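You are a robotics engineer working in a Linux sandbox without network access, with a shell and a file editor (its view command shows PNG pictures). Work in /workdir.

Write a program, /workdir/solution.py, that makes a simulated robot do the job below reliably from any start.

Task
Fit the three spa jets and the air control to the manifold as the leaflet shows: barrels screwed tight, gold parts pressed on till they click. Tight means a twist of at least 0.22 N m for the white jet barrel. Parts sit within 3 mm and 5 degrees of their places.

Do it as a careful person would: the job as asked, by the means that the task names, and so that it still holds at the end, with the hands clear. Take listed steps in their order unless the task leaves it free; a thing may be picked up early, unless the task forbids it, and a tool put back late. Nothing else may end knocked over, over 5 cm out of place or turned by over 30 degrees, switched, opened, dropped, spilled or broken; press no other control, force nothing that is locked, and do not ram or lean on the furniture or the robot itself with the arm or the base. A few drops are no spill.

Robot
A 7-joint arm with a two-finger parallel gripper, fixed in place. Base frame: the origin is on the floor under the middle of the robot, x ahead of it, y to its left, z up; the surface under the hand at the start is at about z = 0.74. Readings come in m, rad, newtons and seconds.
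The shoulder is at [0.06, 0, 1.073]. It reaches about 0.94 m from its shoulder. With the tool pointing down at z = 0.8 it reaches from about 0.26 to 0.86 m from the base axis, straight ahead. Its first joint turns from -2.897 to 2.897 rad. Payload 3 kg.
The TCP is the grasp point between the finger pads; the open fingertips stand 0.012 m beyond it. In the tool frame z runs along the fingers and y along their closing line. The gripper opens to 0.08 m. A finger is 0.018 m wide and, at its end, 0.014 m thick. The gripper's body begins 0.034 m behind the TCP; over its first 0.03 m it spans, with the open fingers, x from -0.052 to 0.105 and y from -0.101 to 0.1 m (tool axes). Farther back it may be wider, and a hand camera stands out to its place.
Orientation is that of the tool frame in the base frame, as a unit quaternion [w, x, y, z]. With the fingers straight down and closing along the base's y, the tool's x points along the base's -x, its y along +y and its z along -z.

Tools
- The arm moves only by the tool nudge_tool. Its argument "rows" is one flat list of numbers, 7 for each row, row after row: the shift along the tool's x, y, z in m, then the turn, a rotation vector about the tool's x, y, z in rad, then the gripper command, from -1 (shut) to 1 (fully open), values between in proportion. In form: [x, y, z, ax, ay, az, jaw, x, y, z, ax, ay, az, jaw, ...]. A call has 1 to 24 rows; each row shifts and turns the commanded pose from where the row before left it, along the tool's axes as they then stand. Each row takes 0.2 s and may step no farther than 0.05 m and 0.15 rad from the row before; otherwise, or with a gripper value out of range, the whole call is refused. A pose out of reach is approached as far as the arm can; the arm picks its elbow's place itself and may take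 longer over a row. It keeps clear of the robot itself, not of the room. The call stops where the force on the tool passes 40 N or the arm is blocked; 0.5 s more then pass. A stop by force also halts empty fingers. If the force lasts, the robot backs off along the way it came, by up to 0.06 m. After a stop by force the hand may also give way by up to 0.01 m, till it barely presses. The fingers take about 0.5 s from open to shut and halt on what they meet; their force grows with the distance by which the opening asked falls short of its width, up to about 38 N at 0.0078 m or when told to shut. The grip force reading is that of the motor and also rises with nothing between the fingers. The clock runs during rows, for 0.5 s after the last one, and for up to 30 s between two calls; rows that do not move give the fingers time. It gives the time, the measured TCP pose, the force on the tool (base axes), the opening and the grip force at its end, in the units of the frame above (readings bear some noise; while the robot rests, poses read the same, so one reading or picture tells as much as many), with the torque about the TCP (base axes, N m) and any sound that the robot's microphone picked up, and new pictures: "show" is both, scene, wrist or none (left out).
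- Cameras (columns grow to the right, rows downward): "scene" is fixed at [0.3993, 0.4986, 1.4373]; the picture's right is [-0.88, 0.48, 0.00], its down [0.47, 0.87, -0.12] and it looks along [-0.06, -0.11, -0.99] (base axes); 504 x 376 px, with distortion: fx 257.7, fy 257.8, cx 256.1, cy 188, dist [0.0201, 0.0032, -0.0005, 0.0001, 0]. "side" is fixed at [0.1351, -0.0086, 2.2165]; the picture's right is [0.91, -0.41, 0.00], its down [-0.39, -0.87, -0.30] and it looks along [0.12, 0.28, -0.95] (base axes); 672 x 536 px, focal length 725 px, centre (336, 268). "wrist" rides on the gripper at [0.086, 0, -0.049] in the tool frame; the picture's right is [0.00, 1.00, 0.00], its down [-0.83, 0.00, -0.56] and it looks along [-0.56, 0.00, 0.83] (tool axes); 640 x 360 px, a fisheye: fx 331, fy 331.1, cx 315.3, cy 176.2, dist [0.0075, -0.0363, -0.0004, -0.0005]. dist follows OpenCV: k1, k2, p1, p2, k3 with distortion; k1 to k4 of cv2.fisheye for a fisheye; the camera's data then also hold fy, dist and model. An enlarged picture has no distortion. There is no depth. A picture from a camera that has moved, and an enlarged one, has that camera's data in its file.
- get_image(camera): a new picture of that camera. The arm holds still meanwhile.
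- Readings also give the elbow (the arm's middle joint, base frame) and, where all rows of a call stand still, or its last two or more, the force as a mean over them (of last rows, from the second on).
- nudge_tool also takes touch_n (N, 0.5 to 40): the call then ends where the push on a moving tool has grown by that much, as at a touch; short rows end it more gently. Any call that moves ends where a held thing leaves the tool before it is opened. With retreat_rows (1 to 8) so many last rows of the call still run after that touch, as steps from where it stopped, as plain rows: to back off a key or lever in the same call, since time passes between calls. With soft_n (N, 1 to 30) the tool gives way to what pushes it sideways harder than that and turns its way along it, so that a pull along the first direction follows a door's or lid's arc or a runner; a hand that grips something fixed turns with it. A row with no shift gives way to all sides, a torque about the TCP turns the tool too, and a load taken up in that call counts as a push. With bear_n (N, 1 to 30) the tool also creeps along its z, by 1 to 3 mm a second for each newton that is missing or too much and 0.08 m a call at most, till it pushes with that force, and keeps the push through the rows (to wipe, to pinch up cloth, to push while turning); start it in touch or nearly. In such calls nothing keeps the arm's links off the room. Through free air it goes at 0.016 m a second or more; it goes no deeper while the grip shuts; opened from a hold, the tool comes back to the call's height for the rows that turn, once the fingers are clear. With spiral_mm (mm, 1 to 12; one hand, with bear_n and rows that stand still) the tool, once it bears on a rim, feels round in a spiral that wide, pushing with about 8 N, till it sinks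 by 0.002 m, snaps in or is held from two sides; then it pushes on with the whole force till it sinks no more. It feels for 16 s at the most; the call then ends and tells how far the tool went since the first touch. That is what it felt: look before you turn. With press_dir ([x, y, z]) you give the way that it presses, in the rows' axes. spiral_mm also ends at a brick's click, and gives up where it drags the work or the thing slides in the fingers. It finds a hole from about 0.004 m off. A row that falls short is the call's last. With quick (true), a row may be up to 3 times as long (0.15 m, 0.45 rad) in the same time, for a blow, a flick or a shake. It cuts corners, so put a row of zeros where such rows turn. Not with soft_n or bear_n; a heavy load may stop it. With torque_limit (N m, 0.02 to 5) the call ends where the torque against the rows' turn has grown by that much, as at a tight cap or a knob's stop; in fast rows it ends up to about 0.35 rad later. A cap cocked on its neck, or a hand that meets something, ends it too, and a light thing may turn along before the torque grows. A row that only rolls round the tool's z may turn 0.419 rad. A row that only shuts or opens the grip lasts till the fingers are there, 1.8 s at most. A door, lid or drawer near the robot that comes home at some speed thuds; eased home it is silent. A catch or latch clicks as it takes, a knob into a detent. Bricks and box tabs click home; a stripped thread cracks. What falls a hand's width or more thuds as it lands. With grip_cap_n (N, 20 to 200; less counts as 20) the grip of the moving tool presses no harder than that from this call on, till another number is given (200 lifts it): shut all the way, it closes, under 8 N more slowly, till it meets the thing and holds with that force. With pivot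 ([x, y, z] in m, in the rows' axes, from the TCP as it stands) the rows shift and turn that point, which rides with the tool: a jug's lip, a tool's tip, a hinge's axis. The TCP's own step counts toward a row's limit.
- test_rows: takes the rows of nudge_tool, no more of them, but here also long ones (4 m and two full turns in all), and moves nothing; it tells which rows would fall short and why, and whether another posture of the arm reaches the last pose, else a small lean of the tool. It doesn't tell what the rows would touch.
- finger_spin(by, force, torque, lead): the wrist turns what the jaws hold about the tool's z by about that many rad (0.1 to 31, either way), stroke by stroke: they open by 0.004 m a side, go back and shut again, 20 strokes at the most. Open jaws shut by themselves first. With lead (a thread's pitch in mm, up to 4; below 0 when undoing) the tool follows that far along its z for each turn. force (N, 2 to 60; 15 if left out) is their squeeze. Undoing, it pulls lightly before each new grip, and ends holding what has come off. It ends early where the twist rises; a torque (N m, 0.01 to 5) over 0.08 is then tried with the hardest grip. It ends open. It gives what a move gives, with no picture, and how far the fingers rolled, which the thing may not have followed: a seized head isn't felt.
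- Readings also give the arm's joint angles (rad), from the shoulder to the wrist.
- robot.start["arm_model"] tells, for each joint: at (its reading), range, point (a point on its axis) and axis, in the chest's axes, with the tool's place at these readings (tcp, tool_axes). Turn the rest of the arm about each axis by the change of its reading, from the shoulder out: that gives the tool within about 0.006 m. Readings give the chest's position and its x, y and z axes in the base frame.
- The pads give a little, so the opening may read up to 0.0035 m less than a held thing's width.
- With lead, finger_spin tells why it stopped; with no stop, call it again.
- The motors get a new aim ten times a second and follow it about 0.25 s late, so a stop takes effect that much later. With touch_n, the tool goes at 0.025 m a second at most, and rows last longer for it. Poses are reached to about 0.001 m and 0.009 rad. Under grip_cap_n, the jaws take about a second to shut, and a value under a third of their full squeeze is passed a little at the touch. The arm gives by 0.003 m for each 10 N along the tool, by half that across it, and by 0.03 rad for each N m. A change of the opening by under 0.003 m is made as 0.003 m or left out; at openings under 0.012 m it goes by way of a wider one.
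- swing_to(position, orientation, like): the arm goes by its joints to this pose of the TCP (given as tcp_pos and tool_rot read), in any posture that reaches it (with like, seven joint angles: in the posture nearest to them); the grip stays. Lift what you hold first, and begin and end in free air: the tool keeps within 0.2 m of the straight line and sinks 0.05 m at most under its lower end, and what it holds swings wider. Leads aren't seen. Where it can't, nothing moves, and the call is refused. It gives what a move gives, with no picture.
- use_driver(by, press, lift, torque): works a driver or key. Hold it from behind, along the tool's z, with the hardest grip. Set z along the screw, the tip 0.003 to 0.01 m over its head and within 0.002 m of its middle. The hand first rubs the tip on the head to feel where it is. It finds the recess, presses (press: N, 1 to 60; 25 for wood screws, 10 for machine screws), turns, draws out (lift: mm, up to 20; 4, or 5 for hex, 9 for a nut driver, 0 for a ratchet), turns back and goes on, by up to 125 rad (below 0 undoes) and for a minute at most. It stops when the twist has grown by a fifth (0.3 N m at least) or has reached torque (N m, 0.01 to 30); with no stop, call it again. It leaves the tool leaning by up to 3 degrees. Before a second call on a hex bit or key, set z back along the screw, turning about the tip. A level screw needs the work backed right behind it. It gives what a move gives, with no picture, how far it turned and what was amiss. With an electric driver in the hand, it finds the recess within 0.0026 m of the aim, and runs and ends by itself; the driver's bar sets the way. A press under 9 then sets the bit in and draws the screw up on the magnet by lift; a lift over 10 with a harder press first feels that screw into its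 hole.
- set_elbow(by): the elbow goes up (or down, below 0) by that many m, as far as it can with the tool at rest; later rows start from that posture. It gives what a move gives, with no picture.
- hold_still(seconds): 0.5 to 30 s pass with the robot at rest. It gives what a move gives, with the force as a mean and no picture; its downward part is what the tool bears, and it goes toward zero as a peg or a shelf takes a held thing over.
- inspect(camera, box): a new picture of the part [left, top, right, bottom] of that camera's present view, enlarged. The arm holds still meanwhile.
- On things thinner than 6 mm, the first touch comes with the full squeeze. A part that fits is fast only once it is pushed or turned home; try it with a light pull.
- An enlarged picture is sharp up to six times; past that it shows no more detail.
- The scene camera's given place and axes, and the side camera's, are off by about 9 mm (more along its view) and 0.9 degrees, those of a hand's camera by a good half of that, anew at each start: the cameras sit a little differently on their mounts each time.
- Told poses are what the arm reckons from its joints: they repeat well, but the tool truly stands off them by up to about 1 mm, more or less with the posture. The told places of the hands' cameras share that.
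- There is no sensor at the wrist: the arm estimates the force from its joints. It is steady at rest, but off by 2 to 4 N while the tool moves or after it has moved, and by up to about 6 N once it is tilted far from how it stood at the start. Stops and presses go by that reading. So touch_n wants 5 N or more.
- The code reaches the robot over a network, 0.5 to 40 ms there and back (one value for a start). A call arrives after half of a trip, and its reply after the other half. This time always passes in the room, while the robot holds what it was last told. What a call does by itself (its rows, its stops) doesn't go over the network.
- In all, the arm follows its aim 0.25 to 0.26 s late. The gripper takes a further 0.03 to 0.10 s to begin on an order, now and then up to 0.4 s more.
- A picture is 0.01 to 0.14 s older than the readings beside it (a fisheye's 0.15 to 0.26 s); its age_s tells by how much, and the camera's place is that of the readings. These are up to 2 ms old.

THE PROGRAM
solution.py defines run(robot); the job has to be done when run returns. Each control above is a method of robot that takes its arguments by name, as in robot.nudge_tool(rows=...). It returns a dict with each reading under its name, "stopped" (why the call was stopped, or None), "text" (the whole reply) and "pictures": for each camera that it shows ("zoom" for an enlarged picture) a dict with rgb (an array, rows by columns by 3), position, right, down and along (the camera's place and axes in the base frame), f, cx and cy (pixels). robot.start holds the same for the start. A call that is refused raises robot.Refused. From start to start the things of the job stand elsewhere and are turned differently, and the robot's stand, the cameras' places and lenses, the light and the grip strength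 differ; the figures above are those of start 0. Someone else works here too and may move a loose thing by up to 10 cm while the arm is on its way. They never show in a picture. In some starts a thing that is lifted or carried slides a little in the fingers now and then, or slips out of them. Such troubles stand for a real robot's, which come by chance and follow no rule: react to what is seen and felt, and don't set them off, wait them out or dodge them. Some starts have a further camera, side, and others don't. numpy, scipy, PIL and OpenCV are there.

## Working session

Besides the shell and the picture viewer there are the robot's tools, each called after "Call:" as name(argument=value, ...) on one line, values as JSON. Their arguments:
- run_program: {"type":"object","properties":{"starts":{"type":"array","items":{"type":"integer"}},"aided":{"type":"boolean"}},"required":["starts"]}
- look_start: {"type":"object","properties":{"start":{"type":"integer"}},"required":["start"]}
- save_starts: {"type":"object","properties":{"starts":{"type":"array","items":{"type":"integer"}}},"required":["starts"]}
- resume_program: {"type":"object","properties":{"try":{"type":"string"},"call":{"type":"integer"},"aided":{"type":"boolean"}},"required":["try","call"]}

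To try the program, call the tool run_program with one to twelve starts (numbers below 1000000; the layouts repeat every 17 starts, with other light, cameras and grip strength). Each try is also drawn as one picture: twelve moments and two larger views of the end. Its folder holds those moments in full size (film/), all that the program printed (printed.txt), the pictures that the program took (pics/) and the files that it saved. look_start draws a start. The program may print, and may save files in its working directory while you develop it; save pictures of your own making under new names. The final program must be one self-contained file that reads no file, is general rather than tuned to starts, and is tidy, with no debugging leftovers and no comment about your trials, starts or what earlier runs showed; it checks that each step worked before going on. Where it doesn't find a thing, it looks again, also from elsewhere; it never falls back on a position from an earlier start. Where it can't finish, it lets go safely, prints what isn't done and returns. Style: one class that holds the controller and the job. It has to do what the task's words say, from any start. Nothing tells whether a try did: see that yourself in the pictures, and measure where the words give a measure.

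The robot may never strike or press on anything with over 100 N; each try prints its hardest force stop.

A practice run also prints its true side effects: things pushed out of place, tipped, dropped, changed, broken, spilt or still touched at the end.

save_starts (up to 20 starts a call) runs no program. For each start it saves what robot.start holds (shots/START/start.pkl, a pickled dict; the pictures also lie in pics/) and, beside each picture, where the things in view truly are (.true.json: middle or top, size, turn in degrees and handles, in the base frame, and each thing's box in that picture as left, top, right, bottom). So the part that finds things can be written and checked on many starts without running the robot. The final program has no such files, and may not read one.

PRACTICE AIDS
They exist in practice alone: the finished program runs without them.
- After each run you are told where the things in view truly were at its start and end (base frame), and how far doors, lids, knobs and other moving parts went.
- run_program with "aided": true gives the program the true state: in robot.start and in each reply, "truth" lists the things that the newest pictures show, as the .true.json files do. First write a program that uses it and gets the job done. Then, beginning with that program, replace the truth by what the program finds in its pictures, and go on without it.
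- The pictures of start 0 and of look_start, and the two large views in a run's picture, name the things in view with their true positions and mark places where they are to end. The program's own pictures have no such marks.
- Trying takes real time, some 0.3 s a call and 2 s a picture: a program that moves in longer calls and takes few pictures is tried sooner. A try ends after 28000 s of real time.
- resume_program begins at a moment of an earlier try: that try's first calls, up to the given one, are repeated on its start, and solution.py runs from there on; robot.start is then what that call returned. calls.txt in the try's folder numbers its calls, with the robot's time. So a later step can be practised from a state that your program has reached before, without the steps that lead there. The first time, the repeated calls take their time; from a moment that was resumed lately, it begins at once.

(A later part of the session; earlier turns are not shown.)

```bash
cd /workdir; wc -l dev/sol.py dev/sol_v3.py; sed -n 1,520p dev/sol.py
```

```text
  1609 dev/sol.py
  1558 dev/sol_v3.py
  3167 total
"""Fits three spa jets and the air control to the manifold, guided by the wrist camera.

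A pose is the array [x, y, z, yaw, pitch] of the TCP. At pitch 0 the fingers point down and the
wrist camera looks toward the yaw; a positive pitch raises the camera's side of the hand.
"""
from itertools import product
from types import SimpleNamespace as Record

import cv2
import numpy as np
from scipy.optimize import least_squares
from scipy.spatial.transform import Rotation

MM = 0.001
UP = np.array([0.0, 0.0, 1.0])

# Half sections in mm, as (radius, height over the foot, 1 where the edge shows as a crease).
SECTIONS = {
    "port": [(10.5, 0, 0), (15.05, 0, 1), (15.05, 18.6, 0), (14.1, 20.1, 1), (11.5, 20.1, 1),
             (10.5, 19.1, 1)],
    "gasket": [(15.5, 0, 0), (23, 0, 0), (23, 4, 1), (15.5, 4, 1)],
    "nozzle": [(4, 0, 1), (9.3, 0, 1), (10, 0.7, 0), (10, 11.7, 0), (13.5, 11.7, 0),
               (13.5, 14.7, 1), (7.5, 16.2, 0), (7.25, 28.8, 1), (4, 28.8, 1)],
    "barrel": [(15.5, 0, 1), (22.5, 0, 1), (22.5, 33.5, 0), (22.1, 35.4, 1), (19.1, 35.4, 0),
               (19.1, 44.6, 0), (18.1, 45.7, 1), (11.5, 45.7, 0), (10.5, 44.6, 1),
               (10.5, 33.7, 0), (15.5, 33.7, 0)],
    "spout": [(5.45, 0, 1), (8.8, 0, 1), (10, 1.2, 0), (10, 7, 0), (13.1, 8.1, 0), (14, 14.6, 0),
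              (12.6, 19, 0), (7.5, 25.1, 0), (7.5, 33.1, 1), (5.45, 33.1, 1)],
    "ring": [(20.5, 0, 1), (28.6, 0, 1), (28.6, 13, 0), (26.1, 21.6, 1), (13.2, 25.4, 1),
             (13.3, 22.2, 0), (19.5, 10, 0)],
    "spool": [(0, 0, 0), (9.3, 0, 1), (10, 0.8, 0), (10, 15.5, 0), (14, 15.5, 0), (14, 27.2, 1),
              (4, 27.2, 0), (4, 39, 0), (3, 40, 1), (0, 40, 0)],
    "cap": [(4.5, 0, 1), (18, 0, 1), (20.1, 2.5, 0), (20.1, 14.5, 0), (17.1, 22, 1), (0, 23, 0),
            (0, 13, 0), (4.5, 13, 0)],
}
# Per part: its colour, then in mm: the width gripped, the TCP's height over the foot in that
# grip, the height of the widest place, and the foot's height over the plate when it is home.
PARTS = {
    "gasket": ("black", 46, 3, 2, 0),
    "nozzle": ("blue", 15, 29.5, 13, 8.2),
    "barrel": ("pale", 45, 28, 22, 4),
    "spout": ("pale", 15, 37.5, 14.6, 42),
    "ring": ("gold", 57, 14.5, 7, 40),
    "spool": ("red", 28, 29.5, 21, 4.6),
    "cap": ("gold", 40, 15, 8, 32),
}
JETS, AIR = (1, 2, 3), 0
STEPS = [(kind, port) for kind in ("gasket", "nozzle", "barrel", "spout", "ring") for port in JETS]
STEPS += [("spool", AIR), ("cap", AIR)]

TABLE_GUESS = 0.74
PLATE_HEIGHT, PLATE_HALF, PORT_PITCH = 0.062, (0.168, 0.046), 0.082
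# The manifold's plate, pipe, tabs and legs: (way along, half length, half width, top, bottom).
MANIFOLD = [(0, *PLATE_HALF, PLATE_HEIGHT, 0.057), (0, 0.15, 0.018, 0.057, 0.008), (0, 0.198, 0.014, 0.008, 0),
            (-0.157, 0.008, 0.039, 0.057, 0), (0.157, 0.008, 0.039, 0.057, 0)]
PEG_HEIGHT, PEG_PITCH = 0.018, 0.08
LEAFLET_HALF, LEAFLET_DEPTH, LEAFLET_HEIGHT, LEAFLET_LEAN = 0.213, 0.195, 0.29, 0.577
THREAD_PITCH, THREAD_TRAVEL, TIGHT = 2.0, 0.006, 0.32
# A gasket's width when squashed from outside, and the opening that squashes it.
GASKET_SQUASHED, SQUASH_GRIP = 0.022, 0.0125
# Its wall's width between flat pads, the opening that holds it lightly, and that grip's way off its middle.
WALL_WIDTH, WALL_GRIP, WALL_OFFSET = 0.0104, 0.006, 0.0178
# The share of a part's edges that must show: on the table, and in the fingers or on a port.
SURE, SEATED = 0.55, 0.62
ATTEMPTS = 14
# How freely a part may shift (m) along and turn (rad) about three axes to meet a picture's edges.
UPRIGHT = (0.01, 0.01, 1e-5, 1e-5, 1e-5, 1e-5)
STANDING = (0.01, 0.01, 0.001, 1e-5, 1e-5, 1e-5)
LOOSE = (0.01, 0.01, 0.005, 0.2, 0.2, 0.2)
IN_HAND = (0.002, 0.0005, 0.004, 0.01, 0.1, 1e-5)
ON_PORT = (0.0007, 0.0007, 0.01, 0.03, 0.03, 1e-5)
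FITTING_LEAN, SETTING_PITCH = 0.42, (-0.5, 0.88)

# The hand in tool axes, as boxes (x0, x1, y0, y1, z0, z1) in mm; a finger's y is from its pad.
FINGER = [(-9, 9, 0, 14, -2, 12), (-10, 10, 0, 20, -12, -2), (-11, 11, 0, 26, -34, -12)]
BODY = [(-21, 21, -101, 101, -45, -34), (-30, 30, -101, 101, -100, -45),
        (-52, -30, -32, 32, -81, -45), (30, 73, -14, 14, -83, -58), (73, 108, -14, 14, -83, -50),
        (-48, 48, -48, 48, -230, -100)]
SHOULDER = np.array([0.06, 0.0, 1.073])
UPPER_ARM, FOREARM, FOREARM_KINK = 0.3266, 0.3928, 0.2116
# Limits for the wrist's way from the shoulder, the last joint's angle and the TCP's way from the base axis.
ARM_SPAN, ROLL_RANGE, NEAREST = (0.23, 0.712), (-3.4, 1.8), 0.29
VIEW_LIMIT = 0.3


class Setback(Exception):
    """An attempt went wrong in a way that a new attempt may mend."""


class Unfinished(Exception):
    """The job can't go on."""


class SpaJetFitter:
    """The controller and the job."""

    def __init__(self, robot):
        self.robot = robot
        self.heard = ""
        self.take_reading(robot.start)
        self.aim = self.pose[:3], self.rot
        self.opening = 0.08
        self.held = None
        wrist = robot.start["pictures"]["wrist"]
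        axes = np.array([wrist["right"], wrist["down"], wrist["along"]]).T
        self.lens = Record(axes=self.rot.T @ axes, f=wrist["f"], size=wrist["rgb"].shape[1::-1],
                           centre=np.array([wrist["cx"], wrist["cy"]]))
        self.mount = np.r_[(wrist["position"] - self.pose[:3]) @ axes, 0, 0, 0]
        self.finger, self.body = self.box_points(FINGER), self.box_points(BODY)
        self.ball = self.unit(np.array(list(product((-1.0, 0, 1), (-1, 0, 1), (-1, 0)))))
        self.shapes = {kind: self.make_shape(kind) for kind in SECTIONS}
        self.table = TABLE_GUESS
        self.heading = 0.0
        self.ports = self.leaflet = self.strip = self.table_edge = None
        self.table_hue = self.white_hue = None
        self.things, self.fitted = [], []
        self.astray = None  # where a part was last felt before it went its own way
        self.focus = None  # round where the next part is looked for
        self.looks = None  # the looks still to be taken in the search for a part
        self.phantoms = []  # the places where a close look showed no part
        self.snags = []  # the places of parts that gave trouble in this step
        self.bumps = []  # the poses that the arm couldn't get to in this step
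        self.upset = set()  # the kinds of which a part may not be upright

    # ---------------------------------------------------------------- geometry

    @staticmethod
    def unit(vector):
        return vector / (np.linalg.norm(vector, axis=-1, keepdims=True) + 1e-12)

    @staticmethod
    def level(angle):
        """The horizontal unit vector at this heading."""
        return np.array([np.cos(angle), np.sin(angle), 0.0])

    @staticmethod
    def orient(yaw, pitch):
        c, s, cp, sp = np.cos(yaw), np.sin(yaw), np.cos(pitch), np.sin(pitch)
        return np.array([[-c * cp, -s, -c * sp], [-s * cp, c, -s * sp], [sp, 0, -cp]])

    @staticmethod
    def wrap(angle, near):
        """The same angle, counted within half a turn of another."""
        return near + (angle - near + np.pi) % (2 * np.pi) - np.pi

    @staticmethod
    def azimuth(point):
        return np.arctan2(point[1], point[0] - SHOULDER[0])

    @staticmethod
    def box_points(boxes):
        """Points spread over the faces of these boxes."""
        clouds = []
        for box in boxes:
            low, high = np.array(box[::2]), np.array(box[1::2])
            step = 10 if high[2] > -60 else 24
            ticks = [np.linspace(a, b, int(np.ceil((b - a) / step)) + 1) for a, b in zip(low, high)]
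            cloud = np.array(list(product(*ticks)))
            clouds.append(cloud[((cloud == low) | (cloud == high)).any(1)])
        return np.vstack(clouds) * MM

    def frame(self, axis):
        """Three rows of a frame whose last row is this axis."""
        side = self.unit(np.cross(np.eye(3)[np.abs(axis).argmin()], axis))
        return np.array([side, np.cross(axis, side), axis])

    @staticmethod
    def raster(layers):
        """A map, in cells of 0.1 mm, of the inside of sections given as (kind, lift in m)."""
        solid = np.zeros((850, 400), np.uint8)
        for kind, lift in layers:
            section = np.array(SECTIONS[kind])[:, :2] + [0, 5 + lift / MM]
            cv2.fillPoly(solid, [np.round(section * 10).astype(np.int32)], 1)
        solid[[0, -1]] = 0
        return cv2.erode(solid, np.ones((5, 5), np.uint8))

    @staticmethod
    def within(solid, points):
        """Which points, given from the foot of an upright section, lie inside its map."""
        row, column = points[..., 2] * 1e4 + 50.5, np.hypot(points[..., 0], points[..., 1]) * 1e4 + 0.5
        return solid[np.clip(row.astype(int), 0, len(solid) - 1), np.minimum(column.astype(int), 399)] > 0

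    def make_shape(self, kind):
        section = np.array(SECTIONS[kind], float)
        shape = Record(kind=kind, section=section[:, :2] * MM, crease=section[:, 2] > 0,
                       solid=self.raster([(kind, 0)]))
        shape.radius, shape.height = shape.section.max(0)
        if kind in PARTS:
            shape.colour = PARTS[kind][0]
            shape.width, shape.grip, shape.waist, shape.seat = np.array(PARTS[kind][1:]) * MM
        return shape

    @staticmethod
    def underside(shape, axis):
        """How far a part with this axis reaches below the middle of its foot."""
        radius, height = shape.section.T
        return np.max(radius * np.hypot(*axis[:2]) - height * axis[2])

    def skin(self, shape, foot, axis):
        """Points on a part, in circles through the corners of its section."""
        turn = np.linspace(0, 2 * np.pi, 24, endpoint=False)
        circles = [np.c_[r * np.cos(turn), r * np.sin(turn), np.full(24, z)] for r, z in shape.section]
        return foot + np.vstack(circles) @ self.frame(axis)

    def rest_tilts(self, shape):
        """The tilts at which a part can lie still on a level surface."""
        both = np.vstack([shape.section, shape.section * [-1, 1]]).astype(np.float32)
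        hull = cv2.convexHull(both)[:, 0]
        sides = np.roll(hull, -1, 0) - hull
        middle = np.array([0, 0.48 * shape.height])
        share = ((middle - hull) * sides).sum(1) / (sides ** 2).sum(1)
        tilts = np.abs(np.arctan2(sides[:, 1], sides[:, 0]))
        long = np.linalg.norm(sides, axis=1) > 3.5 * MM
        return np.unique(np.round(tilts[long & (np.abs(share - 0.5) < 1.0)], 3))

    def manifold_point(self, along, ahead=0.0, height=0.0):
        """A point by its way toward the jets' end, toward the labels' side and over the table."""
        middle = np.r_[self.ports.mean(0)[:2], self.table + height]
        return middle + along * self.level(self.heading) + ahead * self.level(self.heading + np.pi / 2)

    # ---------------------------------------------------------------- clearance

    def stack_blocks(self):
        """The ports and what is fitted to them, as blocks.

        A block is a rounded upright box: (x, y, heading, half length, half width, rounding, top, bottom).
        """
        plate = self.ports[0, 2]
        return [(*self.ports[port, :2], 0, 0, 0, shape.radius, plate + seat + shape.height, plate)
                for port in range(4) for shape, seat in self.stack(port)]

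    def manifold_blocks(self):
        return [(*self.manifold_point(along)[:2], self.heading, length, width, 0, self.table + top, self.table + bottom)
                for along, length, width, top, bottom in MANIFOLD]

    def leaflet_blocks(self):
        """The leaning leaflet and its stand, as a flight of steps."""
        if self.leaflet is None:
            return []
        foot, heading = self.leaflet
        heights = np.linspace(0, LEAFLET_HEIGHT, 16)
        blocks = []
        for low, high in zip(heights, heights[1:]):
            front = low * LEAFLET_LEAN
            middle = foot + (front + LEAFLET_DEPTH) / 2 * self.level(heading - np.pi / 2)
            blocks.append((*middle[:2], heading, LEAFLET_HALF, (LEAFLET_DEPTH - front) / 2, 0.006,
                           self.table + high, self.table))
        return blocks

    def obstacles(self, without=()):
        """All that the hand must keep off; until the table is mapped, all below the leaflet's top."""
        if self.table_edge is None:
            return np.array([(0, 0, 0, 2, 2, 0, self.table + LEAFLET_HEIGHT, 0)])
        blocks = self.stack_blocks() + self.manifold_blocks() + self.leaflet_blocks()
        if self.strip is not None:
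            middle, heading = self.strip
            blocks.append((*middle[:2], heading, 0.112, 0.032, 0, self.table + 0.008, 0))
            blocks += [(*peg[:2], 0, 0, 0, radius, peg[2] + top, 0)
                       for peg in self.pegs() for radius, top in ((0.018, 0), (0.0145, 0.005))]
        for thing in self.things:
            if all(thing is not other for other in without):
                shape = thing.shape
                spread = shape.radius if thing.sure and thing.axis[2] > 0.99 else (
                    np.hypot(shape.radius, shape.height / 2) + (0 if thing.sure else 0.004))
                top = thing.foot[2] + self.underside(shape, -thing.axis)
                blocks.append((*self.middle(thing)[:2], 0, 0, 0, spread, top, 0))
        return np.array(blocks)

    @staticmethod
    def middle(thing):
        return thing.foot + thing.axis * thing.shape.height / 2

    @staticmethod
    def gaps(points, blocks):
        """The horizontal distance from each point to each block."""
        dx, dy = points[:, :1] - blocks[:, 0], points[:, 1:2] - blocks[:, 1]
        c, s = np.cos(blocks[:, 2]), np.sin(blocks[:, 2])
        return np.hypot(np.maximum(np.abs(dx * c + dy * s) - blocks[:, 3], 0),
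                        np.maximum(np.abs(dy * c - dx * s) - blocks[:, 4], 0)) - blocks[:, 5]

    def beneath(self, point, blocks):
        """Which blocks stand under a point or round it."""
        return (self.gaps(point[None], blocks)[0] <= 0) & (blocks[:, 7] < point[2])

    def in_manifold(self, points):
        """Which points lie inside the manifold or a part that is fitted to it."""
        blocks, heights = np.array(self.manifold_blocks()), points[:, 2:]
        inside = ((self.gaps(points, blocks) <= 0) & (heights < blocks[:, 6] - MM) & (heights > blocks[:, 7])).any(1)
        for port, place in enumerate(self.ports):
            inside |= self.within(self.raster([(shape.kind, seat) for shape, seat in self.stack(port)]), points - place)
        return inside

    def wrist(self, pose):
        """Where the arm's wrist joint stands for this pose."""
        along = self.orient(*pose[3:])[:, 2]
        inward = -self.level(self.azimuth(pose))
        return pose[:3] - 0.207 * along + 0.088 * self.unit(inward - along * (inward @ along))

    def posture(self, pose):
        """With the elbow up: the arm's span, the last joint's angle, and whether the tilt would wind the arm up."""
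        wrist, along = self.wrist(pose), self.orient(*pose[3:])[:, 2]
        span, azimuth = np.linalg.norm(wrist - SHOULDER), self.azimuth(wrist)
        corner = np.arccos(np.clip((FOREARM ** 2 + span ** 2 - UPPER_ARM ** 2) / (2 * FOREARM * span), -1, 1))
        slope = np.arcsin((wrist - SHOULDER)[2] / span) - corner - FOREARM_KINK
        bend = slope - np.arctan2(along[2], along @ self.level(azimuth))
        twist = np.arctan2(along @ self.level(azimuth - np.pi / 2), np.sin(max(bend, 0.2)))
        return span, azimuth - pose[3] + twist * np.cos(bend), abs(pose[4]) > 0.13 and (bend < 0.2 or abs(twist) > 1.05)

    def reachable(self, pose):
        span, roll, _ = self.posture(pose)
        return (ARM_SPAN[0] < span < ARM_SPAN[1] and ROLL_RANGE[0] < roll < ROLL_RANGE[1] and np.hypot(*pose[:2]) > NEAREST
                and not any((np.abs(pose - bump) < [0.05, 0.05, 0.03, 0.4, 0.2]).all() for bump in self.bumps))

    def handy(self, pose):
        return self.reachable(pose) and not self.posture(pose)[2]

    def within_reach(self, pose):
        """The pose, tilted less, drawn in or pushed out as far as the arm needs."""
        for _ in range(8):
            span, _, twisted = self.posture(pose)
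            outward = max(NEAREST - np.hypot(*pose[:2]), ARM_SPAN[0] - span, -0.005) + 0.005
            outward -= 1.2 * max(span - ARM_SPAN[1], 0)
            if abs(outward) < MM and not twisted:
                break
            pose = pose + np.r_[outward * self.level(self.azimuth(pose)), 0, -0.25 * pose[4] * twisted]
        return pose

    def hand(self, pose, opening):
        """Points on the hand, the wrist and the forearm, which bulges to its left, at this pose."""
        finger, rot, wrist = self.finger + [0, opening / 2, 0], self.orient(*pose[3:]), self.wrist(pose)
        left = self.level(self.azimuth(wrist) + np.pi / 2)
        bulge = wrist + 0.07 * self.unit(left - rot[:, 2] * (left @ rot[:, 2]))
        arm = [radius * self.ball + end + share * (SHOULDER - wrist)
               for end, radius in ((wrist, 0.068), (bulge, 0.06)) for share in (0, 0.1, 0.2, 0.3)]
        return np.vstack([np.vstack([finger, finger * [1, -1, 1], self.body]) @ rot.T + pose[:3], *arm])

    def clearance(self, pose, opening, blocks):
        """The hand's least distance from the blocks; room overhead counts threefold."""
        points = self.hand(pose, opening)
        if min(points[:, 2].min(), points[2 * len(self.finger):, 2].min() - 0.004) < self.table + 0.5 * MM:
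            return -1.0
        blocks = blocks[self.gaps(points[::7], blocks).min(0) < 0.12]
        points = points[points[:, 2] < blocks[:, 6].max(initial=0) + 0.02]
        over = np.maximum(3 * (points[:, 2:] - blocks[:, 6]), blocks[:, 7] - points[:, 2:])
        return np.maximum(self.gaps(points, blocks), over).min(initial=0.06)

    def safe_height(self, pose, blocks, margin):
        """The least TCP height at this place that keeps the hand and its load clear."""
        points = self.hand(pose, self.opening)
        if self.held is not None:
            rot, held = self.orient(*pose[3:]), self.held
            points = np.vstack([points, self.skin(held.shape, pose[:3] + rot @ held.foot, rot @ held.axis)])
        blocks = blocks[self.gaps(points[::7], blocks).min(0) < 0.12]
        tops = np.where(self.gaps(points, blocks) < margin, blocks[:, 6], 0).max(1, initial=self.table)
        return pose[2] + (tops - points[:, 2]).max() + margin

    # ---------------------------------------------------------------- motion

    def take_reading(self, reply):
        w, x, y, z = reply["tool_rot"]
        self.rot = Rotation.from_quat([x, y, z, w]).as_matrix()
        position = np.array(reply["tcp_pos"])
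        yaw = self.wrap(np.arctan2(-self.rot[0, 1], self.rot[1, 1]),
                        self.azimuth(position) - reply["joint angles"][6])
        self.pose = np.r_[position, yaw, np.arctan2(self.rot[2, 0], -self.rot[2, 2])]
        self.width = reply["grip_width"]
        self.wound_up = abs(reply["joint angles"][2]) > 1.9 or "out of reach" in reply["text"]
        self.heard += " ".join(line for line in reply["text"].splitlines() if line.startswith("heard"))
        return reply

    def rows(self, legs, speed):
        """The rows that lead from the commanded pose along each leg, a pose or a chain of poses."""
        (position, rot), jaw = self.aim, self.opening / 0.04 - 1
        last = np.r_[position, self.pose[3:]]
        skew = Rotation.from_matrix(rot.T @ self.orient(*last[3:])).as_rotvec()
        count = int(np.linalg.norm(skew) / 0.13 + 0.88)
        rows = [[0, 0, 0, *skew / count, jaw] for _ in range(count)]
        rot = self.orient(*last[3:]) if count else rot
        for leg in legs:
            chain = np.vstack([last, leg])
            steps = np.diff(chain, axis=0)
            ticks = np.r_[0, np.cumsum(np.maximum(np.linalg.norm(steps[:, :3], axis=1) / (0.2 * speed),
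                                                  np.linalg.norm(steps[:, 3:], axis=1) / 0.13) + 1e-9)]
            for tick in np.linspace(0, ticks[-1], int(ticks[-1]) + 2)[1:]:
                last = np.array([np.interp(tick, ticks, column) for column in chain.T])
                turned = self.orient(*last[3:])
                rows.append([*(last[:3] - position) @ rot, *Rotation.from_matrix(rot.T @ turned).as_rotvec(), jaw])
                position, rot = last[:3], turned
        return rows

    def send(self, rows, **options):
        """Runs rows; tells why they were stopped, if they were."""
        for first in range(0, len(rows), 24):
            reply = self.take_reading(
                self.robot.nudge_tool(rows=np.ravel(rows[first:first + 24]).tolist(), **options))
            if reply["stopped"] or "short" in reply["text"]:
                self.aim = self.pose[:3], self.rot
                stopped = reply["stopped"] or "a row fell short"
                if "left the tool" in stopped:
                    self.take_reading(self.robot.hold_still(seconds=0.5))
                self.check_grip()
                return stopped
            self.check_grip()
        return None

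    def gripping(self):
        """Whether something keeps the fingers from closing as far as they were told."""
        return self.width > self.opening + 0.0013

    def check_grip(self):
        if self.held is not None and not self.gripping():
            kind, self.held, self.astray = self.held.shape.kind, None, self.pose[:3].copy()
            raise Setback(f"the {kind} slipped out of the fingers")

    def still(self, count=1):
        return [[0, 0, 0, 0, 0, 0, self.opening / 0.04 - 1]] * count

    def move(self, *legs, speed=0.24, **options):
        """Follows the legs; tells whether the hand arrived."""
        stopped = self.send(self.rows(legs, speed) + self.still(0 if options else 2), **options)
        goal = np.atleast_2d(legs[-1])[-1]
        rot = self.orient(*goal[3:])
        miss, twist = self.pose[:3] - goal[:3], Rotation.from_matrix(self.rot @ rot.T).as_rotvec()
        arrived = not stopped and np.linalg.norm(miss) < 4 * MM and np.linalg.norm(twist) < 0.04
        self.aim = self.pose[:3], self.rot
        if arrived:
            self.aim = goal[:3] + 0.3 * miss, Rotation.from_rotvec(0.3 * twist).as_matrix() @ rot
        return arrived

    def set_opening(self, opening):
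        self.opening = float(np.clip(opening, 0, 0.08))
        for _ in range(3):
            if not self.send(self.still()):
                break

    @staticmethod
    def raised(pose, by):
        return pose + [0, 0, by, 0, 0]

    def over(self, floor, pose):
        """The pose, raised if the fingertips would come within a millimetre of this height."""
        tips = pose[2] - 0.012 * np.cos(pose[4]) - 0.009 * abs(np.sin(pose[4]))
        return self.raised(pose, max(floor + MM - tips, 0))

    def route(self, goal, lift=0.0):
        """The lowest short way to the goal, raised by the lift, as legs: straight up, across, straight down."""
        blocks = self.obstacles()
        start, best = self.pose, None
        for detour in (0.0, 0.08, 0.16):
            length = np.linalg.norm((goal - start)[:2])
            count = int(max(length / 0.02, np.linalg.norm((goal - start)[3:]) / 0.12)) + 2
            share = np.linspace(0, 1, count)[:, None]
            way = start + share * (goal - start)
            way[:, :3] += detour * np.minimum(4 * np.minimum(share, 1 - share), 1) * self.level(
                self.heading + np.pi / 2)
            way[:, 2] = min(start[2], goal[2])
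            for _ in range(2):
                way[1:-1] = np.array([self.within_reach(pose) for pose in way])[1:-1]
                need = np.array([max(self.safe_height(pose, blocks, 0.02), pose[2]) for pose in way])
                need[[0, -1]] = np.maximum(need[[0, -1]], [start[2], goal[2]])
                steps = np.diff(way, axis=0)
                run = np.r_[0, np.cumsum(np.maximum(np.hypot(*steps.T[:2]), 0.15 * np.hypot(*steps.T[3:])))]
                way[:, 2] = (need - 1.2 * np.abs(run - run[:, None])).max(1)
                if all(map(self.handy, way[1:-1])):
                    break
            excess = way[:, 2].max() - max(start[2], goal[2])
            cost = run[-1] + 4 * excess
            if best is None or cost < best[0]:
                best = cost, way
            if excess < 0.05:
                break
        way = self.raised(best[1], lift)
        return way[0], way, goal

    def unwind(self):
        """Lifts the hand over everything and swings the arm back into its plain posture, elbow up."""
        height = self.table + LEAFLET_HEIGHT + 0.07
        self.move(self.raised(self.pose, max(height - self.pose[2], 0)))
        azimuth = self.azimuth(self.pose)
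        roll = np.clip(azimuth - self.pose[3], -2.5, 1.0)
        position = np.r_[(SHOULDER + 0.48 * self.level(azimuth))[:2], height]
        orientation = np.roll(Rotation.from_matrix(self.orient(azimuth - roll, 0)).as_quat(), 1)
        self.take_reading(self.robot.swing_to(position=position.tolist(), orientation=orientation.tolist(),
                                              like=[float(azimuth), -0.2, 0, 2.25, 0, 1.1, float(roll)]))
        self.aim = self.pose[:3], self.rot
        self.check_grip()

    def travel(self, goal):
        """Goes to a pose; if it is stopped on its way, it tries a higher one."""
        for lift in (0, 0.03, 0.06):
            if self.wound_up:
                self.unwind()
            if self.move(*self.route(goal, lift), speed=0.24 if self.held is None else 0.11):
                return
        self.bumps.append(goal)
        self.move(self.raised(self.pose, 0.05), touch_n=15)
        raise Setback("the hand didn't get to its place")

    # ---------------------------------------------------------------- pictures

    def camera(self, picture, mount=None):
        """The place and axes of the camera that took the picture."""
        if picture.tcp is None:
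            return picture.eye, picture.axes
        mount = self.mount if mount is None else mount
        return (picture.tcp + picture.axes @ mount[:3],
                picture.axes @ Rotation.from_rotvec(mount[3:]).as_matrix())

    def project(self, picture, points, mount=None):
        eye, axes = self.camera(picture, mount)
        rays = (points - eye) @ axes
        return picture.centre + picture.f * rays[..., :2] / np.maximum(rays[..., 2:], 1e-3)

    def scale(self, picture, point):
        """Pixels per metre at this point."""
        eye, axes = self.camera(picture)
        return picture.f / ((point - eye) @ axes[:, 2])

    def in_view(self, picture, points, border=2):
        """Which points lie in the picture and clear of the fingers."""
```

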